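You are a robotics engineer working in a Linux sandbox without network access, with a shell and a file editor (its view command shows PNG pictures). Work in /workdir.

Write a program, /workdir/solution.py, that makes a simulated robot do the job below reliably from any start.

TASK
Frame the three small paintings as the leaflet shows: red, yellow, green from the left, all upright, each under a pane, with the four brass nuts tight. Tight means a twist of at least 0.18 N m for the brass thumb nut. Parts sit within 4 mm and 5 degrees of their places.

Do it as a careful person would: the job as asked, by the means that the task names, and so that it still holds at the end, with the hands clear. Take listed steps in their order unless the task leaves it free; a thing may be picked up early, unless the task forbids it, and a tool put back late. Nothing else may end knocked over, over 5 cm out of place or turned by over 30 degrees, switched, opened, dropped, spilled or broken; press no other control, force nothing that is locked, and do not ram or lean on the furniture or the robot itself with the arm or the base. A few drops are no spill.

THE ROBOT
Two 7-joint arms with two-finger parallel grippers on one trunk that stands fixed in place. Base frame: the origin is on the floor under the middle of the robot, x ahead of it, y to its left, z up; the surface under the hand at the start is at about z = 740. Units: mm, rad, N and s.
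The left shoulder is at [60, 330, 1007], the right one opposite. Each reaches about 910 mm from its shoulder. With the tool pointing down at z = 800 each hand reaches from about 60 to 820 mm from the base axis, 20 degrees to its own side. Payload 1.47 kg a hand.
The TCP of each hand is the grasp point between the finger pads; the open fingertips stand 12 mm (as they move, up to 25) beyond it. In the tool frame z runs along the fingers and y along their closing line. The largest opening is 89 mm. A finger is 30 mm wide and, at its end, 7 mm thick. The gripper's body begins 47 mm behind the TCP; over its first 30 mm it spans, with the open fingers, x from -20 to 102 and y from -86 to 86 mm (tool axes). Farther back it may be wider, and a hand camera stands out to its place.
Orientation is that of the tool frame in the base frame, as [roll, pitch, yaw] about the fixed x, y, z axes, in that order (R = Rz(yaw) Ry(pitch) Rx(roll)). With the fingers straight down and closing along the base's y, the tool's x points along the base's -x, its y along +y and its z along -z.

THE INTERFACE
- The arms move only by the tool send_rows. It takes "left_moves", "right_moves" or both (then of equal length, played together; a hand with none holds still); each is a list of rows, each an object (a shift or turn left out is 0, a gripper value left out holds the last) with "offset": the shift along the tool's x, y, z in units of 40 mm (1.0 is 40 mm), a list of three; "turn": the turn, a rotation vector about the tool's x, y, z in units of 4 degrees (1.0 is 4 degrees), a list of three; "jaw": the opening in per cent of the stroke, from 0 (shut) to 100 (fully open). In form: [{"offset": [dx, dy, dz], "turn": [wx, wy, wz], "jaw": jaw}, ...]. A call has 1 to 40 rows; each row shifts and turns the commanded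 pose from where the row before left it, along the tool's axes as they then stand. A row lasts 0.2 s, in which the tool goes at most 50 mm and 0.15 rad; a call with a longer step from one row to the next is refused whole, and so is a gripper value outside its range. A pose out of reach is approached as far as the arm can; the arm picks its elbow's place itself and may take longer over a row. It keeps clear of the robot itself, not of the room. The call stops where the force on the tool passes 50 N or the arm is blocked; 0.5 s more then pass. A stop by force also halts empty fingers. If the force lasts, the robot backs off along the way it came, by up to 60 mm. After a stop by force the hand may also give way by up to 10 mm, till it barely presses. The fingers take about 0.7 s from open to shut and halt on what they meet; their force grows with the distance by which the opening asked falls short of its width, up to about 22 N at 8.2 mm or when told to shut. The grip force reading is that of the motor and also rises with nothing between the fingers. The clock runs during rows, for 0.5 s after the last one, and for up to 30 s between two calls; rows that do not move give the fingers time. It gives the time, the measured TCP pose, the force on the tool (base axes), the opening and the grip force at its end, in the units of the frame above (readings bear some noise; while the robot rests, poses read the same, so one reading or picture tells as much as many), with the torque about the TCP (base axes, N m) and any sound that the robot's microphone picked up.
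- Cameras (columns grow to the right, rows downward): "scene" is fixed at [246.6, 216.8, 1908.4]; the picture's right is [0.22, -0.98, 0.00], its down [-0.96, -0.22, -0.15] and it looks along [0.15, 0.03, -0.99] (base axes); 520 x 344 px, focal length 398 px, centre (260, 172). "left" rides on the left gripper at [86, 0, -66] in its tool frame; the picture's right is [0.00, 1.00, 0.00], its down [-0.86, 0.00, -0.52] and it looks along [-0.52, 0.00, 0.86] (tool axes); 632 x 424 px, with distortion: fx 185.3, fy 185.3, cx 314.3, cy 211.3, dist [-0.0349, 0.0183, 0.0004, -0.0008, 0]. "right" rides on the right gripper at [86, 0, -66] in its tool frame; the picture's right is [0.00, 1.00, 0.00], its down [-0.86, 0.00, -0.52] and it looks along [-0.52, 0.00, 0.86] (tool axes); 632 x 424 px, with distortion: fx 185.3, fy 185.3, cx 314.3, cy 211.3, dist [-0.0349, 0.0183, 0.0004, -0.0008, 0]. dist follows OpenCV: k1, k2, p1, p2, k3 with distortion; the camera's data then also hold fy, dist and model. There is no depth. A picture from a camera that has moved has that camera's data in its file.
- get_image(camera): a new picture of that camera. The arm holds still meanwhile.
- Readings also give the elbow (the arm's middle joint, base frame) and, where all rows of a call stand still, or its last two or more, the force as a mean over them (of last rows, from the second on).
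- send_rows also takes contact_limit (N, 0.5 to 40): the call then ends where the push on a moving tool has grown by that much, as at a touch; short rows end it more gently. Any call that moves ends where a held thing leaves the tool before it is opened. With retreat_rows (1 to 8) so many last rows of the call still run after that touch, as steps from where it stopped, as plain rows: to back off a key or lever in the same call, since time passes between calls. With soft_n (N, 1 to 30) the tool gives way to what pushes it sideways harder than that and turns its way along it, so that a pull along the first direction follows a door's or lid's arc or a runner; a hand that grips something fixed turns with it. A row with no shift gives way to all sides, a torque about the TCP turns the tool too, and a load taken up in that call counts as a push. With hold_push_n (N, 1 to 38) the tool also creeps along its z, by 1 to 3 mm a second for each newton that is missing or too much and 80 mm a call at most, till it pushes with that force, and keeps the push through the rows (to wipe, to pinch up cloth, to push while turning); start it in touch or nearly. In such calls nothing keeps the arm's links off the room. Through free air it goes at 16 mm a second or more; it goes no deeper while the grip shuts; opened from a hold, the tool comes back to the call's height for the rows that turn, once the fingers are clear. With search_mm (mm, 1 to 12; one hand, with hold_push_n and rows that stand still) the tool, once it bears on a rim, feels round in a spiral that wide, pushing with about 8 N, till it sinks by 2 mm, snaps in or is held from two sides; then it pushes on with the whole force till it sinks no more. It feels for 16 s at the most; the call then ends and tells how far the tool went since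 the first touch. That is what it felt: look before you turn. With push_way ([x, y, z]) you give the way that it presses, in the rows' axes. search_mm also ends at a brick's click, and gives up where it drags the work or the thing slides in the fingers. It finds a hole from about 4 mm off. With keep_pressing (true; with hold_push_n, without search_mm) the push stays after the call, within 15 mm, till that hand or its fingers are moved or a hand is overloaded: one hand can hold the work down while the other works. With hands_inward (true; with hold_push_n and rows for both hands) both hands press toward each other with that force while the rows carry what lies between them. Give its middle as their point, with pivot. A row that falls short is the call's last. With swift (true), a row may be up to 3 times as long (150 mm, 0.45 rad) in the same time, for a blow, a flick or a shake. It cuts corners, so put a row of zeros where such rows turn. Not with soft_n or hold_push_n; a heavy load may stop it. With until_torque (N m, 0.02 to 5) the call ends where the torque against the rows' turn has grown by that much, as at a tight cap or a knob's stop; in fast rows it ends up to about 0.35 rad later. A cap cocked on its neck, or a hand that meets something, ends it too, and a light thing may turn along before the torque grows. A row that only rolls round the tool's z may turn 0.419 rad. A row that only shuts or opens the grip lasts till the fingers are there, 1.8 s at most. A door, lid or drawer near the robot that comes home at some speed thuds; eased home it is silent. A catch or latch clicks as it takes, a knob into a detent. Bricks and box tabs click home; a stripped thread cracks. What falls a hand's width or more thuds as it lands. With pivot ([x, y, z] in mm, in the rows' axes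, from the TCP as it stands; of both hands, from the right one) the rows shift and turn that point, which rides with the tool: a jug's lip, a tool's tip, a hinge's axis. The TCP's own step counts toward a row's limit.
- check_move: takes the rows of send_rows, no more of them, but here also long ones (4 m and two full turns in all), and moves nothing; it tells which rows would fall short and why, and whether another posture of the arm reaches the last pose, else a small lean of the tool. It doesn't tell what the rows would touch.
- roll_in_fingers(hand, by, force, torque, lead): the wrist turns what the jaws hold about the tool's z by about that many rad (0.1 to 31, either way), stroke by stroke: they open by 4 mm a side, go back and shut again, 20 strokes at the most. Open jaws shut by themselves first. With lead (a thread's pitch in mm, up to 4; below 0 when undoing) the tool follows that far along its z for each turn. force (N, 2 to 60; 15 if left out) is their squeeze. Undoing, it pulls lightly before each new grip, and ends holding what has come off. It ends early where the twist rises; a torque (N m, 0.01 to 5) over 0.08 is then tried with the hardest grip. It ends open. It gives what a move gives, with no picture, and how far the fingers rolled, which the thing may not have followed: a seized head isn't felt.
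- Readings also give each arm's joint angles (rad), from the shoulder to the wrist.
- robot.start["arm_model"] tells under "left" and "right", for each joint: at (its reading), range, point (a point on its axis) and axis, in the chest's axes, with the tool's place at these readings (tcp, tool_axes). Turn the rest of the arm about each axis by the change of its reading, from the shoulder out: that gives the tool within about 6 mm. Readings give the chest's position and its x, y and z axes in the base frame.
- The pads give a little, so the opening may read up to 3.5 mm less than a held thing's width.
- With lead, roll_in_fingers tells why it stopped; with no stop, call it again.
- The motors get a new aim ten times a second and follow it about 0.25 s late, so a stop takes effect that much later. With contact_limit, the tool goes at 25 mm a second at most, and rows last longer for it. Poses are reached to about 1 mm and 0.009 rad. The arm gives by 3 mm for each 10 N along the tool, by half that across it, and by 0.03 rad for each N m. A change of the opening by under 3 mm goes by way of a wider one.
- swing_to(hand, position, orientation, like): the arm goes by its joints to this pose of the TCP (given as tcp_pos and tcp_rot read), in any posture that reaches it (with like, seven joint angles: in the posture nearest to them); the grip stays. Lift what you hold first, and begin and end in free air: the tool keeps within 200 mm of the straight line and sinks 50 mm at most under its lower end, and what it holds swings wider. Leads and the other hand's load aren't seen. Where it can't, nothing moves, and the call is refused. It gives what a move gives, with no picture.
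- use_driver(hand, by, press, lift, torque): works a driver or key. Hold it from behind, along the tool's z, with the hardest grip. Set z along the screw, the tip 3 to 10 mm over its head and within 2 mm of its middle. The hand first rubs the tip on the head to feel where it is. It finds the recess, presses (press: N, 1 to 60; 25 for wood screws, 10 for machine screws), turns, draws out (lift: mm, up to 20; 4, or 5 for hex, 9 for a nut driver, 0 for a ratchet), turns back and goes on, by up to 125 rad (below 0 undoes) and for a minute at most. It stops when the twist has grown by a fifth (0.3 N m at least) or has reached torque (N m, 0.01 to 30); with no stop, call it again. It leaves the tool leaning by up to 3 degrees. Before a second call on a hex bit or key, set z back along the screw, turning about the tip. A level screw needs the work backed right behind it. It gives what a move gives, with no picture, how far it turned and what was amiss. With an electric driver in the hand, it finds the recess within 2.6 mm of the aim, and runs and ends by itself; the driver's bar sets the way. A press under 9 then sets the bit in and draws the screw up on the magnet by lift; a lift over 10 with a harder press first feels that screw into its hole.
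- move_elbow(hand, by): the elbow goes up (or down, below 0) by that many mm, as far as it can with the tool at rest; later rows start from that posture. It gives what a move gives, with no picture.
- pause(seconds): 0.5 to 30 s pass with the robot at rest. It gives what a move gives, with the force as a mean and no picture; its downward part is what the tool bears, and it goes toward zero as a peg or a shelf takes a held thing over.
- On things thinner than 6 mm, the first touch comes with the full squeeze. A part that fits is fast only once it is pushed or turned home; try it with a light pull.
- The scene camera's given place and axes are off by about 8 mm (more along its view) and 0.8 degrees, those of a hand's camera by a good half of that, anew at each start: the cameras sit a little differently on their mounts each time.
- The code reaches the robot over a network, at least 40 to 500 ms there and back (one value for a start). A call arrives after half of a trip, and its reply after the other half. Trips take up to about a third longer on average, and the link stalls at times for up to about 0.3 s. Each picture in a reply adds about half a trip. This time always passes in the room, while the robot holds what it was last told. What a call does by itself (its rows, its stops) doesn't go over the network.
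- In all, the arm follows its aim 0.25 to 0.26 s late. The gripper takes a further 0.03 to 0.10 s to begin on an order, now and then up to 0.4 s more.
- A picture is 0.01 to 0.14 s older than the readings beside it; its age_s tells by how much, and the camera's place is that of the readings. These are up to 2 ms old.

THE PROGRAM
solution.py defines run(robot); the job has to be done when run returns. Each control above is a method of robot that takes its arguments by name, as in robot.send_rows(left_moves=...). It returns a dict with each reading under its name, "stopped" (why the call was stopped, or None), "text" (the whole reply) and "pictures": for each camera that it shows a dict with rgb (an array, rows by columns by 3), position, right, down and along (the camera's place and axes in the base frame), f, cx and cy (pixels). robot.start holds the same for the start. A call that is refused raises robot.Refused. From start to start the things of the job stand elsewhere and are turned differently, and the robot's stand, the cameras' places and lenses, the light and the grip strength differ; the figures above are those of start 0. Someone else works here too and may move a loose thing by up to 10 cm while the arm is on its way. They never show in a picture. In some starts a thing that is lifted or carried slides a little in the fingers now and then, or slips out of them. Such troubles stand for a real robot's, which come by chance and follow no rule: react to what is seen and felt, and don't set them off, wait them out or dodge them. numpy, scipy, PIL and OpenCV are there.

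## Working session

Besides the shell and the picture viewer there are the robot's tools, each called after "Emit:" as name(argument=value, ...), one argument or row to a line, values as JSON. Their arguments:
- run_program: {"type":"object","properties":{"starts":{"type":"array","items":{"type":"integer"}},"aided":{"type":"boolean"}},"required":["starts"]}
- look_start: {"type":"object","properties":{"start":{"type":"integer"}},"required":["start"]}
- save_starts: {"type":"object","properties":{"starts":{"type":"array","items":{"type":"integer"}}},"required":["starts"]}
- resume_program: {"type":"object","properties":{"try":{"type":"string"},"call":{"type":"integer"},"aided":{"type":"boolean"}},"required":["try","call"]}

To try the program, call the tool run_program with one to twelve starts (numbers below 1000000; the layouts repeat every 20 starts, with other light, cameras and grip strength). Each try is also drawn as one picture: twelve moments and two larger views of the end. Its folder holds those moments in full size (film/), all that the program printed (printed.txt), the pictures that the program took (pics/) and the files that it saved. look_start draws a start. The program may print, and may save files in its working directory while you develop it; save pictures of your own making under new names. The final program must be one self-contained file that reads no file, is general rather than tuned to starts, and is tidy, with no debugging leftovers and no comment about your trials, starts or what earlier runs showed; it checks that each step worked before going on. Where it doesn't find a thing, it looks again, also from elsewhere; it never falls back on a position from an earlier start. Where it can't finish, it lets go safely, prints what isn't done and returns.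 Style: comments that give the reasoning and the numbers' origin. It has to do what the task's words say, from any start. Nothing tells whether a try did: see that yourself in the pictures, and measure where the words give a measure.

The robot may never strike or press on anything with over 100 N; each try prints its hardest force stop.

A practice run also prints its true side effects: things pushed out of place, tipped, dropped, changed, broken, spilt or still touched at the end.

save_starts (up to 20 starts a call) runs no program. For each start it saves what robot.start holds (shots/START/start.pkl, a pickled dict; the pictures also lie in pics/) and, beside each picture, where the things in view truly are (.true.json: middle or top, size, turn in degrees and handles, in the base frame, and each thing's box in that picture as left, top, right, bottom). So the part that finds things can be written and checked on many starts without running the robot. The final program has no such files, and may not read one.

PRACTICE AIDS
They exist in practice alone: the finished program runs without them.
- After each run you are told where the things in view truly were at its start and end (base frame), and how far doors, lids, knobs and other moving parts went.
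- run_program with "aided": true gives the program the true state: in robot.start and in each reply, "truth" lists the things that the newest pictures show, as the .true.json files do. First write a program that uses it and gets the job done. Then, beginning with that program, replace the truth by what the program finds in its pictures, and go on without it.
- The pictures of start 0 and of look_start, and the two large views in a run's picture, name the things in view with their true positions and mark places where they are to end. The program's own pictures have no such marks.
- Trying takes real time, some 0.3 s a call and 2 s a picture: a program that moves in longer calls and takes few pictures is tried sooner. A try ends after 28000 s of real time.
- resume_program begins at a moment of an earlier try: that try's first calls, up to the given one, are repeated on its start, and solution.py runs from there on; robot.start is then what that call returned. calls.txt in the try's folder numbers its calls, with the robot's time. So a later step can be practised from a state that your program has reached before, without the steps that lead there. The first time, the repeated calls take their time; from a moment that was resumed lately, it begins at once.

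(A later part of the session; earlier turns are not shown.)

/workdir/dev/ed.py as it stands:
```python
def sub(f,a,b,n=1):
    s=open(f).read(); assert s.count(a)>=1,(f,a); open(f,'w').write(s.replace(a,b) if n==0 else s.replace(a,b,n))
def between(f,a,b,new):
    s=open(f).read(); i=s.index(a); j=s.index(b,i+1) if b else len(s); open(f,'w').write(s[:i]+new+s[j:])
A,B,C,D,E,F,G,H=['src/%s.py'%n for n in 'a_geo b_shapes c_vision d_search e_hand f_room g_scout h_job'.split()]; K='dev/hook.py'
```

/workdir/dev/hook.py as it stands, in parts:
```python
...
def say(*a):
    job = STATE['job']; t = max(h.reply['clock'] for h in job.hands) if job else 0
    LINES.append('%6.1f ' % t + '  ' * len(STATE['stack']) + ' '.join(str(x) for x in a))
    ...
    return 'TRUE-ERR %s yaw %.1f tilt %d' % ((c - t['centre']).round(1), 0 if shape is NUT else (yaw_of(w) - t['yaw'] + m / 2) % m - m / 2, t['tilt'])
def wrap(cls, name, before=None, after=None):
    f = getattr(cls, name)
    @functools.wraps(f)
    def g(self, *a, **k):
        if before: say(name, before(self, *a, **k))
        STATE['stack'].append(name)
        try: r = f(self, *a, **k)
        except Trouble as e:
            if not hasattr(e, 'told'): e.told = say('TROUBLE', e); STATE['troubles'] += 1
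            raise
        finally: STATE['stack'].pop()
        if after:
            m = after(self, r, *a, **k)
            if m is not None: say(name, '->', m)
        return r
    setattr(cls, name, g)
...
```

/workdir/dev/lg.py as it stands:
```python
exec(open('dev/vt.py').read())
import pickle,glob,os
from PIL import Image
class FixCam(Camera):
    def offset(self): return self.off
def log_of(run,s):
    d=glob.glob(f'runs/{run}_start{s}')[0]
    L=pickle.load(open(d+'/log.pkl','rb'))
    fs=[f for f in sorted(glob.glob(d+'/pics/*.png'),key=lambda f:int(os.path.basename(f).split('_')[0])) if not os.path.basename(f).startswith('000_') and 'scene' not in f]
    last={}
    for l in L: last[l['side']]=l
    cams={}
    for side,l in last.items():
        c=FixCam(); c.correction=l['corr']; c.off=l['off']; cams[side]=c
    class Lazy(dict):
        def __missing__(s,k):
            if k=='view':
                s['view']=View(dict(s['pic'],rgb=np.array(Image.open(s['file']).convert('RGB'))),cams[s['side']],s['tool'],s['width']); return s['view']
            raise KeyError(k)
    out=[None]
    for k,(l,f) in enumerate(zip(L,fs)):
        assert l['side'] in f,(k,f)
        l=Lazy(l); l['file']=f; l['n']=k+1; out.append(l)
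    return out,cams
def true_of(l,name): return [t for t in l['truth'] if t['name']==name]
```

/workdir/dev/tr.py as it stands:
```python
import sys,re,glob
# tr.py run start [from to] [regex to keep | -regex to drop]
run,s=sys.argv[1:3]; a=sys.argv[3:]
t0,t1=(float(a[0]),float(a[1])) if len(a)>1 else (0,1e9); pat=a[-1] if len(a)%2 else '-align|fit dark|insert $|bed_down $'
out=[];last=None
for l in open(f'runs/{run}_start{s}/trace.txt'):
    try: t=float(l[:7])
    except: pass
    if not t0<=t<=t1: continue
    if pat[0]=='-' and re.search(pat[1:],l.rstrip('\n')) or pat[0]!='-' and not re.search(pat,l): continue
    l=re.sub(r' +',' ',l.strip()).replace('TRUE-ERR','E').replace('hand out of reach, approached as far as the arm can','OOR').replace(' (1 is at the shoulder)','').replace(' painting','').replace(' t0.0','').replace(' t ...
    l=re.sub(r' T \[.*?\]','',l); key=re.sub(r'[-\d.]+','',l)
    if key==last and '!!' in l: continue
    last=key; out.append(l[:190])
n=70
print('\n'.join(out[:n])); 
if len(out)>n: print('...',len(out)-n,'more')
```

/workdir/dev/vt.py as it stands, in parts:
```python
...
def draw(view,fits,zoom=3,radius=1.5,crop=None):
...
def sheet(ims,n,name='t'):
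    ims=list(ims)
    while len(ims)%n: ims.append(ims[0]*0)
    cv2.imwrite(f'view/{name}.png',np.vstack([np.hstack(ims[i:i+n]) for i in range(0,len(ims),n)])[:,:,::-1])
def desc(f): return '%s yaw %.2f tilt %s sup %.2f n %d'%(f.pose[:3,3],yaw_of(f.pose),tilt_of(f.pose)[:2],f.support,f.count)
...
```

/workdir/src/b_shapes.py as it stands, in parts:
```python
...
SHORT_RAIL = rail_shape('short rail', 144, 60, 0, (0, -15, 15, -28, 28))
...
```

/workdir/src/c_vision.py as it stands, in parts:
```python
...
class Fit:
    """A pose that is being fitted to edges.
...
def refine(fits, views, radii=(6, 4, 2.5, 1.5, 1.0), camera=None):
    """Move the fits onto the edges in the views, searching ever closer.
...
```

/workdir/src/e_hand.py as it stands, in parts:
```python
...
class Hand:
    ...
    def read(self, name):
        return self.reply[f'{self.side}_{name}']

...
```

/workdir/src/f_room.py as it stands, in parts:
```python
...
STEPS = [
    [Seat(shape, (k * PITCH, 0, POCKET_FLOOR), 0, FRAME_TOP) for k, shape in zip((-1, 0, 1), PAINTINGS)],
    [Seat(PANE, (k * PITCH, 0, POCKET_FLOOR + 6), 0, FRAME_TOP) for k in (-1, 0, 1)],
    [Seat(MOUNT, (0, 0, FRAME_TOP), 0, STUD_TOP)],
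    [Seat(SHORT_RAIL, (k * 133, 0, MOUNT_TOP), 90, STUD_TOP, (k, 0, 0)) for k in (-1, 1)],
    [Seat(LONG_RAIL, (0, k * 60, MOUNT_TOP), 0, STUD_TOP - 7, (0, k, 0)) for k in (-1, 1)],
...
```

Emit:
run_program(
  starts=[0,1,3,4,7,10,11,13,15,16,18,2],
  aided=true,
)

```text
start 0: the program ran to its end; ended at 1006 s after 500 calls; force stops 0; side effects: frame nut2 is still touched; picture: runs/017_start0/film.png
truly, at the start (base frame, mm): frame back middle [494.0, 169.0, 765.0], turned -175.0 degrees; red painting middle [490.0, -120.0, 757.0], turned -91.0 degrees; acrylic pane middle [596.0, -34.0, 756.0], turned -91.0 degrees; yellow painting middle [490.0, -207.0, 757.0], turned -91.0 degrees; acrylic pane middle [595.0, -121.0, 756.0], turned -91.0 degrees; green painting middle [491.0, -33.0, 757.0], turned -91.0 degrees; acrylic pane middle [595.0, -208.0, 756.0], turned -91.0 degrees; window mount middle [484.0, 445.0, 756.0], turned 3.0 degrees; short frame rail middle [312.0, -13.0, 753.0], turned 97.0 degrees; long frame rail middle [470.0, 679.0, 747.0], turned 2.0 degrees; short frame rail middle [396.0, -289.0, 747.0], turned 2.0 degrees; long frame rail middle [415.0, 582.0, 760.0], turned 6.0 degrees; brass thumb nut middle [401.0, -145.0, 753.0], turned -78.0 degrees; brass thumb nut middle [411.0, -226.0, 753.0], turned 89.0 degrees; brass thumb nut middle [361.0, -204.0, 753.0], turned -68.0 degrees; brass thumb nut middle [293.0, -302.0, 747.0], turned 44.0 degrees
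truly, at the end (base frame, mm): frame back middle [495.0, 170.0, 765.0], turned -175.0 degrees; red painting middle [577.0, 176.0, 757.0], turned -176.0 degrees; acrylic pane middle [577.0, 175.0, 762.0], turned -175.0 degrees; yellow painting middle [495.0, 170.0, 757.0], turned -175.0 degrees; acrylic pane middle [494.0, 169.0, 762.0], turned 4.0 degrees; green painting middle [414.0, 164.0, 757.0], turned -175.0 degrees; acrylic pane middle [414.0, 163.0, 762.0], turned 5.0 degrees; window mount middle [495.0, 170.0, 767.0], turned -176.0 degrees; short frame rail middle [628.0, 180.0, 776.0], turned 94.0 degrees; long frame rail middle [491.0, 229.0, 776.0], turned 4.0 degrees; short frame rail middle [362.0, 159.0, 776.0], turned -86.0 degrees; long frame rail middle [500.0, 110.0, 776.0], turned 5.0 degrees; brass thumb nut middle [401.0, -145.0, 753.0], turned -78.0 degrees; brass thumb nut middle [411.0, -226.0, 753.0], turned 89.0 degrees; brass thumb nut middle [622.0, 240.0, 789.0], turned 61.0 degrees; brass thumb nut middle [293.0, -302.0, 747.0], turned 44.0 degrees
.py", line 1621, in tighten
    excess = self.touch(hand, room.frame @ top, headroom=12) - top[2, 3]
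             ~~~~~~~~~~^^^^^^^^^^^^^^^^^^^^^^^^^^^^^^^^^^^^^
  File "solution.py", line 1732, in g
    m = after(self, r, *a, **k)
TypeError: <lambda>() got an unexpected keyword argument 'headroom'

1005.9 END real 2065 s

start 1: the program ran to its end; ended at 1306 s after 701 calls; force stops 0; side effects: frame nut2 is still touched; picture: runs/017_start1/film.png
truly, at the start (base frame, mm): frame back middle [640.0, 126.0, 765.0], turned -90.0 degrees; red painting middle [585.0, -175.0, 757.0], turned -90.0 degrees; acrylic pane middle [690.0, -88.0, 756.0], turned -90.0 degrees; yellow painting middle [585.0, -262.0, 757.0], turned -90.0 degrees; acrylic pane middle [690.0, -175.0, 756.0], turned -90.0 degrees; green painting middle [585.0, -88.0, 757.0], turned -90.0 degrees; acrylic pane middle [690.0, -262.0, 756.0], turned -90.0 degrees; window mount middle [585.0, 403.0, 756.0], turned 0.0 degrees; short frame rail middle [578.0, -344.0, 747.0], turned -2.0 degrees; long frame rail middle [585.0, 510.0, 761.0], turned 0.0 degrees; short frame rail middle [442.0, 153.0, 747.0], turned 61.0 degrees; long frame rail middle [521.0, 610.0, 754.0], turned 11.0 degrees; brass thumb nut middle [507.0, -230.0, 753.0], turned 90.0 degrees; brass thumb nut middle [507.0, -282.0, 753.0], turned 90.0 degrees; brass thumb nut middle [393.0, -201.0, 747.0], turned -42.0 degrees; brass thumb nut middle [469.0, -358.0, 747.0], turned 131.0 degrees
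truly, at the end (base frame, mm): frame back middle [620.0, 127.0, 765.0], turned -90.0 degrees; red painting middle [620.0, 209.0, 757.0], turned -89.0 degrees; acrylic pane middle [621.0, 127.0, 762.0], turned -90.0 degrees; yellow painting middle [619.0, 127.0, 757.0], turned -90.0 degrees; acrylic pane middle [621.0, 46.0, 762.0], turned -90.0 degrees; green painting middle [621.0, 44.0, 757.0], turned -91.0 degrees; acrylic pane middle [620.0, 208.0, 762.0], turned -90.0 degrees; window mount middle [621.0, 127.0, 767.0], turned 90.0 degrees; short frame rail middle [620.0, -7.0, 776.0], turned 0.0 degrees; long frame rail middle [680.0, 127.0, 776.0], turned -90.0 degrees; short frame rail middle [620.0, 260.0, 776.0], turned 180.0 degrees; long frame rail middle [559.0, 126.0, 776.0], turned -90.0 degrees; brass thumb nut middle [507.0, -230.0, 753.0], turned 90.0 degrees; brass thumb nut middle [507.0, -282.0, 753.0], turned 90.0 degrees; brass thumb nut middle [560.0, 260.0, 789.0], turned -29.0 degrees; brass thumb nut middle [469.0, -358.0, 747.0], turned 131.0 degrees
Trying again: the pane slipped out of the right hand.
Trying again: the window mount slipped out of the left hand.
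Trying again: the left hand met something on its way.
.py", line 1621, in tighten
    excess = self.touch(hand, room.frame @ top, headroom=12) - top[2, 3]
             ~~~~~~~~~~^^^^^^^^^^^^^^^^^^^^^^^^^^^^^^^^^^^^^
  File "solution.py", line 1732, in g
    m = after(self, r, *a, **k)
TypeError: <lambda>() got an unexpected keyword argument 'headroom'

1306.0 END real 2577 s

start 3: the program ran to its end; ended at 2049 s after 911 calls; force stops 0; side effects: none; picture: runs/017_start3/film.png
truly, at the start (base frame, mm): frame back middle [587.0, 112.0, 765.0], turned 16.0 degrees; red painting middle [635.0, -175.0, 757.0], turned -90.0 degrees; acrylic pane middle [740.0, -88.0, 756.0], turned -90.0 degrees; yellow painting middle [635.0, -262.0, 757.0], turned -90.0 degrees; acrylic pane middle [740.0, -175.0, 756.0], turned -90.0 degrees; green painting middle [635.0, -88.0, 757.0], turned -90.0 degrees; acrylic pane middle [740.0, -262.0, 756.0], turned -90.0 degrees; window mount middle [632.0, 405.0, 756.0], turned -3.0 degrees; short frame rail middle [557.0, -120.0, 757.0], turned -90.0 degrees; long frame rail middle [637.0, 512.0, 761.0], turned -3.0 degrees; short frame rail middle [481.0, -82.0, 757.0], turned 86.0 degrees; long frame rail middle [649.0, 627.0, 753.0], turned -17.0 degrees; brass thumb nut middle [557.0, -230.0, 753.0], turned 90.0 degrees; brass thumb nut middle [673.0, -397.0, 747.0], turned 94.0 degrees; brass thumb nut middle [457.0, -264.0, 747.0], turned -25.0 degrees; brass thumb nut middle [529.0, -295.0, 753.0], turned -155.0 degrees
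truly, at the end (base frame, mm): frame back middle [568.0, 113.0, 765.0], turned 17.0 degrees; red painting middle [647.0, 138.0, 757.0], turned -162.0 degrees; acrylic pane middle [648.0, 136.0, 762.0], turned -163.0 degrees; yellow painting middle [569.0, 114.0, 757.0], turned -163.0 degrees; acrylic pane middle [568.0, 114.0, 762.0], turned 17.0 degrees; green painting middle [491.0, 90.0, 757.0], turned -163.0 degrees; acrylic pane middle [491.0, 90.0, 762.0], turned 17.0 degrees; window mount middle [569.0, 114.0, 767.0], turned -163.0 degrees; short frame rail middle [442.0, 74.0, 776.0], turned -73.0 degrees; long frame rail middle [637.0, 512.0, 761.0], turned -3.0 degrees; short frame rail middle [697.0, 152.0, 776.0], turned 107.0 degrees; long frame rail middle [649.0, 627.0, 753.0], turned -17.0 degrees; brass thumb nut middle [557.0, -230.0, 753.0], turned 90.0 degrees; brass thumb nut middle [673.0, -397.0, 747.0], turned 94.0 degrees; brass thumb nut middle [457.0, -264.0, 747.0], turned -25.0 degrees; brass thumb nut middle [529.0, -295.0, 753.0], turned -155.0 degrees
Trying again: no short rail is to be found.
Trying again: no short rail is to be found.
Trying again: no short rail is to be found.
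Trying again: no short rail is to be found.
Trying again: no short rail is to be found.
       ~~~~~~~~~^^
  File "solution.py", line 1737, in _view
    if self.reply['clock'] > LIMIT or STATE['troubles'] > TROUBLES: raise KeyboardInterrupt('dev limit')
                                                                    ^^^^^^^^^^^^^^^^^^^^^^^^^^^^^^^^^^^^
KeyboardInterrupt: dev limit

2048.7 END real 3210 s

start 4: the program ran to its end; ended at 1044 s after 444 calls; force stops 0; side effects: frame nut2 is still touched; picture: runs/017_start4/film.png
truly, at the start (base frame, mm): frame back middle [442.0, 128.0, 765.0], turned 14.0 degrees; red painting middle [485.0, -225.0, 757.0], turned -90.0 degrees; acrylic pane middle [590.0, -138.0, 756.0], turned -90.0 degrees; yellow painting middle [485.0, -312.0, 757.0], turned -90.0 degrees; acrylic pane middle [590.0, -225.0, 756.0], turned -90.0 degrees; green painting middle [485.0, -138.0, 757.0], turned -90.0 degrees; acrylic pane middle [590.0, -312.0, 756.0], turned -90.0 degrees; window mount middle [471.0, 344.0, 756.0], turned 2.0 degrees; short frame rail middle [467.0, -36.0, 747.0], turned 158.0 degrees; long frame rail middle [412.0, 447.0, 761.0], turned 2.0 degrees; short frame rail middle [357.0, -118.0, 757.0], turned -96.0 degrees; long frame rail middle [531.0, 589.0, 747.0], turned -3.0 degrees; brass thumb nut middle [407.0, -280.0, 753.0], turned 90.0 degrees; brass thumb nut middle [533.0, -400.0, 747.0], turned 1.0 degrees; brass thumb nut middle [305.0, -312.0, 747.0], turned -40.0 degrees; brass thumb nut middle [325.0, -375.0, 750.0], turned -16.0 degrees
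truly, at the end (base frame, mm): frame back middle [442.0, 128.0, 765.0], turned 14.0 degrees; red painting middle [522.0, 149.0, 757.0], turned -165.0 degrees; acrylic pane middle [363.0, 109.0, 762.0], turned 14.0 degrees; yellow painting middle [443.0, 128.0, 757.0], turned -166.0 degrees; acrylic pane middle [522.0, 148.0, 762.0], turned 14.0 degrees; green painting middle [363.0, 109.0, 757.0], turned -165.0 degrees; acrylic pane middle [442.0, 128.0, 762.0], turned 14.0 degrees; window mount middle [443.0, 128.0, 767.0], turned 14.0 degrees; short frame rail middle [313.0, 96.0, 776.0], turned 104.0 degrees; long frame rail middle [457.0, 70.0, 776.0], turned 14.0 degrees; short frame rail middle [572.0, 161.0, 776.0], turned -76.0 degrees; long frame rail middle [427.0, 187.0, 776.0], turned 14.0 degrees; brass thumb nut middle [407.0, -280.0, 753.0], turned 90.0 degrees; brass thumb nut middle [533.0, -400.0, 747.0], turned 1.0 degrees; brass thumb nut middle [556.0, 219.0, 789.0], turned -52.0 degrees; brass thumb nut middle [325.0, -375.0, 750.0], turned -17.0 degrees
Trying again: the fingers met something beside the nut.
.py", line 1621, in tighten
    excess = self.touch(hand, room.frame @ top, headroom=12) - top[2, 3]
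             ~~~~~~~~~~^^^^^^^^^^^^^^^^^^^^^^^^^^^^^^^^^^^^^
  File "solution.py", line 1732, in g
    m = after(self, r, *a, **k)
TypeError: <lambda>() got an unexpected keyword argument 'headroom'

1044.3 END real 2100 s

start 7: the program ran to its end; ended at 928 s after 446 calls; force stops 0; side effects: frame nut1 is still touched; picture: runs/017_start7/film.png
truly, at the start (base frame, mm): frame back middle [575.0, 40.0, 765.0], turned -90.0 degrees; red painting middle [536.0, -266.0, 757.0], turned -88.0 degrees; acrylic pane middle [638.0, -175.0, 756.0], turned -88.0 degrees; yellow painting middle [539.0, -353.0, 757.0], turned -88.0 degrees; acrylic pane middle [641.0, -262.0, 756.0], turned -88.0 degrees; green painting middle [533.0, -179.0, 757.0], turned -88.0 degrees; acrylic pane middle [644.0, -349.0, 756.0], turned -88.0 degrees; window mount middle [540.0, 296.0, 756.0], turned 0.0 degrees; short frame rail middle [405.0, 46.0, 747.0], turned -5.0 degrees; long frame rail middle [600.0, 437.0, 760.0], turned 12.0 degrees; short frame rail middle [354.0, -147.0, 752.0], turned -91.0 degrees; long frame rail middle [500.0, 540.0, 747.0], turned 6.0 degrees; brass thumb nut middle [460.0, -324.0, 753.0], turned 92.0 degrees; brass thumb nut middle [565.0, -473.0, 747.0], turned 86.0 degrees; brass thumb nut middle [408.0, -326.0, 753.0], turned 92.0 degrees; brass thumb nut middle [449.0, -484.0, 747.0], turned -167.0 degrees
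truly, at the end (base frame, mm): frame back middle [575.0, 40.0, 765.0], turned -90.0 degrees; red painting middle [574.0, 122.0, 757.0], turned -90.0 degrees; acrylic pane middle [575.0, 40.0, 762.0], turned -90.0 degrees; yellow painting middle [575.0, 40.0, 757.0], turned -90.0 degrees; acrylic pane middle [575.0, -43.0, 762.0], turned -89.0 degrees; green painting middle [575.0, -42.0, 757.0], turned -90.0 degrees; acrylic pane middle [575.0, 122.0, 762.0], turned -90.0 degrees; window mount middle [574.0, 41.0, 767.0], turned 90.0 degrees; short frame rail middle [574.0, -93.0, 776.0], turned 0.0 degrees; long frame rail middle [515.0, 40.0, 776.0], turned -90.0 degrees; short frame rail middle [575.0, 174.0, 776.0], turned 0.0 degrees; long frame rail middle [636.0, 41.0, 776.0], turned -90.0 degrees; brass thumb nut middle [460.0, -324.0, 753.0], turned 92.0 degrees; brass thumb nut middle [514.0, 173.0, 789.0], turned 139.0 degrees; brass thumb nut middle [408.0, -326.0, 753.0], turned 92.0 degrees; brass thumb nut middle [449.0, -484.0, 747.0], turned -167.0 degrees
Trying again: the fingers did not close on the yellow painting as they should.
.py", line 1621, in tighten
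    excess = self.touch(hand, room.frame @ top, headroom=12) - top[2, 3]
             ~~~~~~~~~~^^^^^^^^^^^^^^^^^^^^^^^^^^^^^^^^^^^^^
  File "solution.py", line 1732, in g
    m = after(self, r, *a, **k)
TypeError: <lambda>() got an unexpected keyword argument 'headroom'

 928.4 END real 1899 s

start 10: the program ran to its end; ended at 792 s after 431 calls; force stops 0; side effects: none; picture: runs/017_start10/film.png
truly, at the start (base frame, mm): frame back middle [656.0, 113.0, 765.0], turned -4.0 degrees; red painting middle [635.0, -275.0, 757.0], turned -90.0 degrees; acrylic pane middle [740.0, -188.0, 756.0], turned -90.0 degrees; yellow painting middle [635.0, -362.0, 757.0], turned -90.0 degrees; acrylic pane middle [740.0, -275.0, 756.0], turned -90.0 degrees; green painting middle [635.0, -188.0, 757.0], turned -90.0 degrees; acrylic pane middle [740.0, -362.0, 756.0], turned -90.0 degrees; window mount middle [635.0, 303.0, 756.0], turned 0.0 degrees; short frame rail middle [546.0, -434.0, 747.0], turned -1.0 degrees; long frame rail middle [473.0, 109.0, 752.0], turned 90.0 degrees; short frame rail middle [672.0, -99.0, 753.0], turned 150.0 degrees; long frame rail middle [635.0, 462.0, 761.0], turned 0.0 degrees; brass thumb nut middle [557.0, -330.0, 753.0], turned 90.0 degrees; brass thumb nut middle [557.0, -382.0, 753.0], turned 90.0 degrees; brass thumb nut middle [505.0, -330.0, 753.0], turned 90.0 degrees; brass thumb nut middle [442.0, -336.0, 747.0], turned -57.0 degrees
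truly, at the end (base frame, mm): frame back middle [578.0, 134.0, 765.0], turned -5.0 degrees; red painting middle [497.0, 140.0, 757.0], turned -5.0 degrees; acrylic pane middle [578.0, 135.0, 762.0], turned -5.0 degrees; yellow painting middle [579.0, 134.0, 757.0], turned -4.0 degrees; acrylic pane middle [661.0, 128.0, 762.0], turned -5.0 degrees; green painting middle [660.0, 128.0, 757.0], turned -5.0 degrees; acrylic pane middle [497.0, 140.0, 762.0], turned -4.0 degrees; window mount middle [578.0, 135.0, 767.0], turned -5.0 degrees; short frame rail middle [546.0, -434.0, 747.0], turned -1.0 degrees; long frame rail middle [586.0, -504.0, 747.0], turned 0.0 degrees; short frame rail middle [672.0, -99.0, 753.0], turned 150.0 degrees; long frame rail middle [635.0, 462.0, 761.0], turned 0.0 degrees; brass thumb nut middle [557.0, -330.0, 753.0], turned 90.0 degrees; brass thumb nut middle [557.0, -382.0, 753.0], turned 90.0 degrees; brass thumb nut middle [505.0, -330.0, 753.0], turned 90.0 degrees; brass thumb nut middle [442.0, -336.0, 747.0], turned -57.0 degrees
Trying again: the fingers met something beside the short rail.
Trying again: the fingers met something beside the short rail.
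Trying again: the fingers met something beside the short rail.
Trying again: the fingers met something beside the short rail.
Trying again: the fingers met something beside the short rail.
       ~~~~~~~~~^^
  File "solution.py", line 1737, in _view
    if self.reply['clock'] > LIMIT or STATE['troubles'] > TROUBLES: raise KeyboardInterrupt('dev limit')
                                                                    ^^^^^^^^^^^^^^^^^^^^^^^^^^^^^^^^^^^^
KeyboardInterrupt: dev limit

 792.2 END real 2596 s

start 11: the program ran to its end; ended at 1109 s after 526 calls; force stops 0; side effects: none; picture: runs/017_start11/film.png
truly, at the start (base frame, mm): frame back middle [635.0, 176.0, 765.0], turned -4.0 degrees; red painting middle [643.0, -168.0, 757.0], turned -92.0 degrees; acrylic pane middle [750.0, -84.0, 756.0], turned -92.0 degrees; yellow painting middle [640.0, -255.0, 757.0], turned -92.0 degrees; acrylic pane middle [747.0, -171.0, 756.0], turned -92.0 degrees; green painting middle [645.0, -81.0, 757.0], turned -92.0 degrees; acrylic pane middle [745.0, -258.0, 756.0], turned -92.0 degrees; window mount middle [643.0, 395.0, 756.0], turned 4.0 degrees; short frame rail middle [564.0, -74.0, 757.0], turned 93.0 degrees; long frame rail middle [683.0, 609.0, 747.0], turned -174.0 degrees; short frame rail middle [460.0, -111.0, 747.0], turned 87.0 degrees; long frame rail middle [633.0, 554.0, 761.0], turned 4.0 degrees; brass thumb nut middle [563.0, -221.0, 753.0], turned 88.0 degrees; brass thumb nut middle [652.0, -382.0, 747.0], turned -5.0 degrees; brass thumb nut middle [464.0, -236.0, 750.0], turned 161.0 degrees; brass thumb nut middle [535.0, -369.0, 747.0], turned -51.0 degrees
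truly, at the end (base frame, mm): frame back middle [597.0, 185.0, 765.0], turned -5.0 degrees; red painting middle [515.0, 192.0, 757.0], turned -4.0 degrees; acrylic pane middle [750.0, -84.0, 756.0], turned -92.0 degrees; yellow painting middle [598.0, 186.0, 757.0], turned -5.0 degrees; acrylic pane middle [515.0, 192.0, 762.0], turned -4.0 degrees; green painting middle [679.0, 178.0, 757.0], turned -4.0 degrees; acrylic pane middle [481.0, 27.0, 742.0], turned -90.0 degrees; window mount middle [643.0, 395.0, 756.0], turned 4.0 degrees; short frame rail middle [564.0, -74.0, 757.0], turned 93.0 degrees; long frame rail middle [683.0, 609.0, 747.0], turned -174.0 degrees; short frame rail middle [460.0, -111.0, 747.0], turned 87.0 degrees; long frame rail middle [633.0, 554.0, 761.0], turned 4.0 degrees; brass thumb nut middle [563.0, -221.0, 753.0], turned 88.0 degrees; brass thumb nut middle [652.0, -382.0, 747.0], turned -5.0 degrees; brass thumb nut middle [464.0, -236.0, 750.0], turned 161.0 degrees; brass thumb nut middle [535.0, -369.0, 747.0], turned -51.0 degrees
Trying again: a pane was not where it had been.
Trying again: a pane was not where it had been.
Trying again: a pane was not where it had been.
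Trying again: a pane was not where it had been.
Trying again: a pane was not where it had been.
       ~~~~~~~~~^^
  File "solution.py", line 1737, in _view
    if self.reply['clock'] > LIMIT or STATE['troubles'] > TROUBLES: raise KeyboardInterrupt('dev limit')
                                                                    ^^^^^^^^^^^^^^^^^^^^^^^^^^^^^^^^^^^^
KeyboardInterrupt: dev limit

1108.8 END real 2317 s

start 13: the program ran to its end; ended at 1075 s after 500 calls; force stops 0; side effects: frame nut2 is still touched; picture: runs/017_start13/film.png
truly, at the start (base frame, mm): frame back middle [626.0, 187.0, 765.0], turned -91.0 degrees; red painting middle [585.0, -125.0, 757.0], turned -90.0 degrees; acrylic pane middle [690.0, -38.0, 756.0], turned -90.0 degrees; yellow painting middle [585.0, -212.0, 757.0], turned -90.0 degrees; acrylic pane middle [690.0, -125.0, 756.0], turned -90.0 degrees; green painting middle [585.0, -38.0, 757.0], turned -90.0 degrees; acrylic pane middle [690.0, -212.0, 756.0], turned -90.0 degrees; window mount middle [580.0, 455.0, 756.0], turned 3.0 degrees; short frame rail middle [466.0, -54.0, 757.0], turned -80.0 degrees; long frame rail middle [575.0, 561.0, 761.0], turned 3.0 degrees; short frame rail middle [479.0, 123.0, 747.0], turned 102.0 degrees; long frame rail middle [540.0, 696.0, 748.0], turned -16.0 degrees; brass thumb nut middle [507.0, -180.0, 753.0], turned 90.0 degrees; brass thumb nut middle [500.0, -319.0, 747.0], turned 91.0 degrees; brass thumb nut middle [393.0, -199.0, 747.0], turned 73.0 degrees; brass thumb nut middle [421.0, -275.0, 750.0], turned 69.0 degrees
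truly, at the end (base frame, mm): frame back middle [624.0, 187.0, 765.0], turned -91.0 degrees; red painting middle [625.0, 269.0, 757.0], turned -91.0 degrees; acrylic pane middle [626.0, 269.0, 762.0], turned -91.0 degrees; yellow painting middle [625.0, 187.0, 757.0], turned -91.0 degrees; acrylic pane middle [624.0, 187.0, 762.0], turned -90.0 degrees; green painting middle [624.0, 105.0, 757.0], turned -90.0 degrees; acrylic pane middle [624.0, 105.0, 762.0], turned -90.0 degrees; window mount middle [625.0, 187.0, 767.0], turned -91.0 degrees; short frame rail middle [627.0, 320.0, 776.0], turned -1.0 degrees; long frame rail middle [685.0, 186.0, 776.0], turned -91.0 degrees; short frame rail middle [623.0, 54.0, 776.0], turned 179.0 degrees; long frame rail middle [565.0, 188.0, 776.0], turned -91.0 degrees; brass thumb nut middle [507.0, -180.0, 753.0], turned 90.0 degrees; brass thumb nut middle [500.0, -319.0, 747.0], turned 91.0 degrees; brass thumb nut middle [566.0, 321.0, 789.0], turned 88.0 degrees; brass thumb nut middle [421.0, -275.0, 750.0], turned 69.0 degrees
.py", line 1621, in tighten
    excess = self.touch(hand, room.frame @ top, headroom=12) - top[2, 3]
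             ~~~~~~~~~~^^^^^^^^^^^^^^^^^^^^^^^^^^^^^^^^^^^^^
  File "solution.py", line 1732, in g
    m = after(self, r, *a, **k)
TypeError: <lambda>() got an unexpected keyword argument 'headroom'

1075.3 END real 2028 s

start 15: the program ran to its end; ended at 1293 s after 617 calls; force stops 0; side effects: none; picture: runs/017_start15/film.png
truly, at the start (base frame, mm): frame back middle [572.0, 240.0, 765.0], turned -91.0 degrees; red painting middle [635.0, -75.0, 757.0], turned -90.0 degrees; acrylic pane middle [740.0, 12.0, 756.0], turned -90.0 degrees; yellow painting middle [635.0, -162.0, 757.0], turned -90.0 degrees; acrylic pane middle [740.0, -75.0, 756.0], turned -90.0 degrees; green painting middle [635.0, 12.0, 757.0], turned -90.0 degrees; acrylic pane middle [740.0, -162.0, 756.0], turned -90.0 degrees; window mount middle [627.0, 505.0, 756.0], turned 1.0 degrees; short frame rail middle [557.0, -20.0, 757.0], turned -90.0 degrees; long frame rail middle [625.0, 612.0, 761.0], turned 1.0 degrees; short frame rail middle [457.0, 95.0, 752.0], turned 93.0 degrees; long frame rail middle [713.0, 686.0, 759.0], turned -7.0 degrees; brass thumb nut middle [557.0, -130.0, 753.0], turned 90.0 degrees; brass thumb nut middle [596.0, -226.0, 750.0], turned -146.0 degrees; brass thumb nut middle [443.0, -90.0, 747.0], turned 77.0 degrees; brass thumb nut middle [661.0, -284.0, 747.0], turned -45.0 degrees
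truly, at the end (base frame, mm): frame back middle [572.0, 241.0, 765.0], turned -92.0 degrees; red painting middle [575.0, 323.0, 757.0], turned -92.0 degrees; acrylic pane middle [573.0, 241.0, 762.0], turned -91.0 degrees; yellow painting middle [572.0, 241.0, 757.0], turned -92.0 degrees; acrylic pane middle [575.0, 323.0, 762.0], turned -92.0 degrees; green painting middle [570.0, 160.0, 757.0], turned -92.0 degrees; acrylic pane middle [570.0, 159.0, 762.0], turned -92.0 degrees; window mount middle [572.0, 241.0, 767.0], turned -92.0 degrees; short frame rail middle [576.0, 374.0, 776.0], turned -2.0 degrees; long frame rail middle [512.0, 243.0, 776.0], turned -92.0 degrees; short frame rail middle [568.0, 108.0, 776.0], turned 178.0 degrees; long frame rail middle [633.0, 239.0, 776.0], turned -92.0 degrees; brass thumb nut middle [516.0, 376.0, 789.0], turned 103.0 degrees; brass thumb nut middle [596.0, -226.0, 750.0], turned -147.0 degrees; brass thumb nut middle [443.0, -90.0, 747.0], turned 77.0 degrees; brass thumb nut middle [661.0, -284.0, 747.0], turned -45.0 degrees
Trying again: the long rail does not go into its place.
Trying again: no hand can bring the long rail to its place.
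.py", line 1621, in tighten
    excess = self.touch(hand, room.frame @ top, headroom=12) - top[2, 3]
             ~~~~~~~~~~^^^^^^^^^^^^^^^^^^^^^^^^^^^^^^^^^^^^^
  File "solution.py", line 1732, in g
    m = after(self, r, *a, **k)
TypeError: <lambda>() got an unexpected keyword argument 'headroom'

1293.3 END real 2297 s

start 16: the program ran to its end; ended at 1076 s after 471 calls; force stops 0; side effects: frame nut1 is still touched; picture: runs/017_start16/film.png
truly, at the start (base frame, mm): frame back middle [454.0, 109.0, 765.0], turned -179.0 degrees; red painting middle [423.0, -141.0, 757.0], turned -88.0 degrees; acrylic pane middle [524.0, -50.0, 756.0], turned -88.0 degrees; yellow painting middle [425.0, -228.0, 757.0], turned -88.0 degrees; acrylic pane middle [527.0, -137.0, 756.0], turned -88.0 degrees; green painting middle [420.0, -54.0, 757.0], turned -88.0 degrees; acrylic pane middle [530.0, -224.0, 756.0], turned -88.0 degrees; window mount middle [416.0, 401.0, 756.0], turned -2.0 degrees; short frame rail middle [343.0, -89.0, 757.0], turned -88.0 degrees; long frame rail middle [469.0, 643.0, 747.0], turned -178.0 degrees; short frame rail middle [318.0, -369.0, 747.0], turned -166.0 degrees; long frame rail middle [422.0, 560.0, 761.0], turned -2.0 degrees; brass thumb nut middle [346.0, -199.0, 753.0], turned 92.0 degrees; brass thumb nut middle [348.0, -251.0, 753.0], turned 92.0 degrees; brass thumb nut middle [294.0, -200.0, 753.0], turned 92.0 degrees; brass thumb nut middle [255.0, -305.0, 747.0], turned -85.0 degrees
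truly, at the end (base frame, mm): frame back middle [454.0, 109.0, 765.0], turned -179.0 degrees; red painting middle [536.0, 110.0, 757.0], turned -180.0 degrees; acrylic pane middle [536.0, 110.0, 762.0], turned -179.0 degrees; yellow painting middle [454.0, 110.0, 757.0], turned -179.0 degrees; acrylic pane middle [372.0, 108.0, 762.0], turned -180.0 degrees; green painting middle [373.0, 108.0, 757.0], turned -179.0 degrees; acrylic pane middle [453.0, 108.0, 762.0], turned 1.0 degrees; window mount middle [454.0, 108.0, 767.0], turned -179.0 degrees; short frame rail middle [588.0, 110.0, 776.0], turned -89.0 degrees; long frame rail middle [454.0, 169.0, 776.0], turned -179.0 degrees; short frame rail middle [320.0, 108.0, 776.0], turned -89.0 degrees; long frame rail middle [455.0, 49.0, 776.0], turned 1.0 degrees; brass thumb nut middle [346.0, -199.0, 753.0], turned 92.0 degrees; brass thumb nut middle [586.0, 170.0, 789.0], turned 98.0 degrees; brass thumb nut middle [294.0, -200.0, 753.0], turned 92.0 degrees; brass thumb nut middle [255.0, -305.0, 747.0], turned -85.0 degrees
.py", line 1621, in tighten
    excess = self.touch(hand, room.frame @ top, headroom=12) - top[2, 3]
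             ~~~~~~~~~~^^^^^^^^^^^^^^^^^^^^^^^^^^^^^^^^^^^^^
  File "solution.py", line 1732, in g
    m = after(self, r, *a, **k)
TypeError: <lambda>() got an unexpected keyword argument 'headroom'

1076.0 END real 2028 s

start 18: the program ran to its end; ended at 1227 s after 646 calls; force stops 0; side effects: none; picture: runs/017_start18/film.png
truly, at the start (base frame, mm): frame back middle [571.0, 127.0, 765.0], turned -91.0 degrees; red painting middle [535.0, -175.0, 757.0], turned -90.0 degrees; acrylic pane middle [640.0, -88.0, 756.0], turned -90.0 degrees; yellow painting middle [535.0, -262.0, 757.0], turned -90.0 degrees; acrylic pane middle [640.0, -175.0, 756.0], turned -90.0 degrees; green painting middle [535.0, -88.0, 757.0], turned -90.0 degrees; acrylic pane middle [640.0, -262.0, 756.0], turned -90.0 degrees; window mount middle [527.0, 393.0, 756.0], turned -1.0 degrees; short frame rail middle [400.0, -331.0, 755.0], turned -92.0 degrees; long frame rail middle [491.0, 619.0, 747.0], turned -179.0 degrees; short frame rail middle [397.0, 156.0, 747.0], turned -39.0 degrees; long frame rail middle [531.0, 552.0, 761.0], turned -1.0 degrees; brass thumb nut middle [457.0, -230.0, 753.0], turned 90.0 degrees; brass thumb nut middle [458.0, -295.0, 753.0], turned 37.0 degrees; brass thumb nut middle [405.0, -230.0, 753.0], turned 90.0 degrees; brass thumb nut middle [345.0, -361.0, 747.0], turned 114.0 degrees
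truly, at the end (base frame, mm): frame back middle [571.0, 127.0, 765.0], turned -91.0 degrees; red painting middle [572.0, 209.0, 757.0], turned -91.0 degrees; acrylic pane middle [571.0, 46.0, 762.0], turned -91.0 degrees; yellow painting middle [572.0, 128.0, 757.0], turned -90.0 degrees; green painting middle [569.0, 46.0, 757.0], turned -91.0 degrees; acrylic pane middle [571.0, 128.0, 762.0], turned -90.0 degrees; window mount middle [571.0, 127.0, 767.0], turned 90.0 degrees; short frame rail middle [569.0, -7.0, 776.0], turned 179.0 degrees; long frame rail middle [510.0, 127.0, 776.0], turned 90.0 degrees; short frame rail middle [573.0, 260.0, 776.0], turned -1.0 degrees; long frame rail middle [545.0, 438.0, 761.0], turned -26.0 degrees; brass thumb nut middle [457.0, -230.0, 753.0], turned 90.0 degrees; brass thumb nut middle [458.0, -295.0, 753.0], turned 37.0 degrees; brass thumb nut middle [405.0, -230.0, 753.0], turned 90.0 degrees; brass thumb nut middle [345.0, -361.0, 747.0], turned 114.0 degrees; mount and rail board middle [528.0, 445.0, 747.0], turned -91.0 degrees
Trying again: no pane is to be found.
Trying again: a pane was not where it had been.
Trying again: a pane was not where it had been.
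Trying again: a pane was not where it had been.
Trying again: the long rail slipped out of the left hand.
       ~~~~~~~~~^^
  File "solution.py", line 1737, in _view
    if self.reply['clock'] > LIMIT or STATE['troubles'] > TROUBLES: raise KeyboardInterrupt('dev limit')
                                                                    ^^^^^^^^^^^^^^^^^^^^^^^^^^^^^^^^^^^^
KeyboardInterrupt: dev limit

1227.2 END real 2094 s

start 2: the program ran to its end; ended at 1032 s after 513 calls; force stops 0; side effects: frame nut3 is still touched; picture: runs/017_start2/film.png
truly, at the start (base frame, mm): frame back middle [447.0, 140.0, 765.0], turned 159.0 degrees; red painting middle [485.0, -175.0, 757.0], turned -90.0 degrees; acrylic pane middle [590.0, -88.0, 756.0], turned -90.0 degrees; yellow painting middle [485.0, -262.0, 757.0], turned -90.0 degrees; acrylic pane middle [590.0, -175.0, 756.0], turned -90.0 degrees; green painting middle [485.0, -88.0, 757.0], turned -90.0 degrees; acrylic pane middle [590.0, -262.0, 756.0], turned -90.0 degrees; window mount middle [489.0, 395.0, 756.0], turned 5.0 degrees; short frame rail middle [407.0, -120.0, 757.0], turned -90.0 degrees; long frame rail middle [443.0, 522.0, 761.0], turned -170.0 degrees; short frame rail middle [333.0, -82.0, 757.0], turned -92.0 degrees; long frame rail middle [499.0, 617.0, 753.0], turned -9.0 degrees; brass thumb nut middle [407.0, -230.0, 753.0], turned 90.0 degrees; brass thumb nut middle [376.0, -386.0, 747.0], turned -159.0 degrees; brass thumb nut middle [334.0, -211.0, 753.0], turned 2.0 degrees; brass thumb nut middle [308.0, -350.0, 747.0], turned -108.0 degrees
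truly, at the end (base frame, mm): frame back middle [447.0, 138.0, 765.0], turned 159.0 degrees; red painting middle [370.0, 168.0, 757.0], turned -21.0 degrees; acrylic pane middle [447.0, 138.0, 762.0], turned -21.0 degrees; yellow painting middle [447.0, 140.0, 757.0], turned -21.0 degrees; acrylic pane middle [524.0, 110.0, 762.0], turned -21.0 degrees; green painting middle [524.0, 109.0, 757.0], turned -20.0 degrees; acrylic pane middle [370.0, 168.0, 762.0], turned -21.0 degrees; window mount middle [446.0, 139.0, 767.0], turned -21.0 degrees; short frame rail middle [572.0, 91.0, 776.0], turned -110.0 degrees; long frame rail middle [468.0, 195.0, 776.0], turned 159.0 degrees; short frame rail middle [322.0, 186.0, 776.0], turned 70.0 degrees; long frame rail middle [425.0, 83.0, 776.0], turned -21.0 degrees; brass thumb nut middle [407.0, -230.0, 753.0], turned 90.0 degrees; brass thumb nut middle [376.0, -386.0, 747.0], turned -159.0 degrees; brass thumb nut middle [334.0, -211.0, 753.0], turned 2.0 degrees; brass thumb nut middle [302.0, 129.0, 789.0], turned -22.0 degrees
Trying again: the pane slipped out of the left hand.
.py", line 1621, in tighten
    excess = self.touch(hand, room.frame @ top, headroom=12) - top[2, 3]
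             ~~~~~~~~~~^^^^^^^^^^^^^^^^^^^^^^^^^^^^^^^^^^^^^
  File "solution.py", line 1732, in g
    m = after(self, r, *a, **k)
TypeError: <lambda>() got an unexpected keyword argument 'headroom'

1031.9 END real 2065 s
```

```bash
cd /workdir; cat > /tmp/e.py <<'E'
exec(open('dev/ed.py').read())
sub(K,"        if before: say(name, before(self, *a, **k))","        if before: say(name, safely(before, self, *a))")
sub(K,"            m = after(self, r, *a, **k)","            m = safely(after, self, r, *a)")
sub(K,"def wrap(cls","def safely(f, *a):\n    try: return f(*a)\n    except Exception as e: return 'HOOK ERROR %r' % e\ndef wrap(cls")
E
python /tmp/e.py
python dev/tr.py 017 3 0 3000 'fill|TROUBLE|NOT|sits' | cut -c1-100 | sed -n 8,18p; python dev/tr.py 017 3 770 900 | cut -c1-170 | head -40
```

```text
646.1 sits -> True
646.1 fill ===== short rail [-133. 0. 28.]
707.8 sits -> True
707.8 fill ===== short rail [133. 0. 28.]
757.6 sits -> False
762.4 inspect -> NOT FOUND
781.7 inspect -> NOT FOUND
897.2 inspect -> NOT FOUND
909.6 inspect -> NOT FOUND
944.8 inspect -> NOT FOUND
982.9 inspect -> NOT FOUND
775.3 inspect left short rail (441.6 61.9 743.0 y-74.3)
781.7 measure # [77, 78] (442.3 59.6 752.6 y-72.7 t7.9) sup 0.25 n 56 E [ 1.3 -14.2 -16.5] yaw 0.3
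781.7 measure # [77, 78] (440.9 73.9 764.2 y-73.7 t5.3) sup 0.31 n 74 E [-1.4 -0.6 -4.8] yaw -0.7
781.7 inspect -> NOT FOUND
795.6 untwist right [0.321, -0.656, -0.846, 2.367, -0.503, 1.281, -0.258]
801.2 untwist right [-0.396, -0.063, 1.089, 2.196, 0.066, 0.969, 0.656]
804.5 untwist -> 0.15
816.4 untwist right [0.087, -0.532, -0.682, 2.384, -0.351, 1.208, -0.394]
822.1 untwist right [0.082, 0.667, 0.579, 1.326, -0.367, 1.257, 0.675]
834.8 untwist right [-0.059, -0.48, -0.567, 2.384, -0.274, 1.187, -0.466]
839.4 untwist right [-0.335, -0.412, 0.592, 2.508, 0.267, 1.0, 0.068]
852.0 untwist right [-0.045, -0.48, -0.572, 2.382, -0.274, 1.19, -0.463]
881.4 untwist left [-0.367, 0.237, -0.532, 1.908, 0.143, 1.033, -0.96]
886.6 inspect left short rail (440.0 88.0 743.0 y-86.9)
893.8 untwist left [-0.059, 0.178, 0.56, 2.093, -0.117, 0.902, -0.949]
897.2 measure # [93, 94] (440.0 87.3 750.9 y-85.1 t6.0) sup 0.13 n 31 E [ -2.1 12.5 -18.2] yaw -12.1
897.2 measure # [93, 94] (440.5 74.6 758.8 y-74.0 t9.5) sup 0.35 n 82 E [ -1.7 -0.6 -10.3] yaw -1.0
897.2 inspect -> NOT FOUND
897.2 inspect left short rail (706.0 490.0 743.0 y4.2)
```

```bash
cd /workdir; python dev/tr.py 017 3 735 763 | cut -c1-170; for s in 0 1 2 3 4 7 10 13 15 16 18; do echo -n "$s: "; grep -B1 "sits ->" runs/017_start$s/trace.txt | grep fit | awk '{printf "%s/%s ", $8, $10}'; echo; done; cat > dev/v1.py <<'E'
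exec(open('dev/lg.py').read())
L,cams=log_of('017',3)
ns=[l['n'] for l in L[1:] if 'sits' in l['stack']][-2:]; print(ns)
V=[L[n]['view'] for n in ns]; fr=L[ns[0]]['frame']
f=refine([Fit(SHORT_RAIL.edges[:1],fr@STEPS[3][1].pose,(2,2,3,.01,3,1))],V); print(desc(f))
sheet([draw(v,[f],3,1.5,(900,800)) for v in V],2)
E
python dev/v1.py
```

```text
740.1 fit wood # [71] sup 0.73 n 52 moved [ 0.15 0.43 -0.71] [ 0.16 -0.14 0.3 ]
740.1 fit wood # [71] sup 0.74 n 53 moved [ 0.22 0.6 -0.88] [ 1.08 -0.22 0.36]
740.1 fit brass # [71] sup 0.45 n 13 moved [-0.09 -1.39 -0. ] [ 0. -0. -0.07] 85/88 0/10
740.1 track_frame -> True (568.5 114.1 740.3 y-162.7) E [0.5 1.1 0.3] yaw 0.3
740.1 sight -> (472.6 95.1 808.5 y108.1 t0.3) E [-0.3 0.1 -0.5] yaw 0.1 tilt 1 elbow [164.8, 287.7, 1281.9]
747.9 feel -> left 10.5 of 26.1 tips 781.6 part [441.6 73.9 777.3] F [0.2, 0.6, -0.4] stop
751.1 feel -> left 1.8 of 10.3 tips 772.9 part [441.6 73.9 768.6] F [-1.2, -1.1, 2.6]
752.2 jaw -> 36: w 35.8 f 0 tips 772.2 F [-0.2, -0.1, -0.4]
757.6 fit wood # [72, 73] sup 0.50 n 70 moved [1.64 0.02 0.61] [0. 0.21 0.1 ]
757.6 sits -> False
757.6 inspect left short rail (441.6 73.9 768.6 y107.4 t0.2)
762.4 measure # [74, 75] (442.2 74.1 768.8 y107.5 t3.0) sup 0.59 n 141 E [-0.1 0. -0.2] yaw 0.5
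762.4 measure # [74, 75] (442.2 74.1 768.8 y-72.5 t3.1) sup 0.59 n 141 E [-0.1 0. -0.2] yaw 0.5
762.4 measure # [74, 75] (422.3 62.9 776.2 y76.6 t19.4) sup 0.09 n 19 E [-17.4 -11.2 6.8] yaw -30.4
762.4 inspect -> NOT FOUND
762.4 search short rail
0: 0.98/413 0.75/106 0.83/117 1.00/188 0.86/161 
1: 0.96/333 0.77/109 0.73/102 0.99/191 0.86/162 
2: 0.85/394 0.77/108 0.82/115 0.79/148 0.82/155 
3: 0.93/430 0.73/103 0.50/70 
4: 0.96/426 0.79/112 0.58/82 0.98/186 0.81/176 
7: 0.96/442 0.74/105 0.77/108 0.97/183 0.90/178 
10: 0.98/342 
13: 0.99/457 0.86/121 0.77/108 0.99/190 0.92/173 
15: 0.98/454 0.72/101 0.79/111 1.00/175 0.88/181 
16: 0.95/381 0.88/124 0.78/110 1.00/189 0.78/166 
18: 0.81/372 0.57/81 0.89/125 1.00/173 
[72, 73]
[442.01  72.84 768.98] yaw -72.54 tilt [0.18 0.06] sup 0.50 n 70
```

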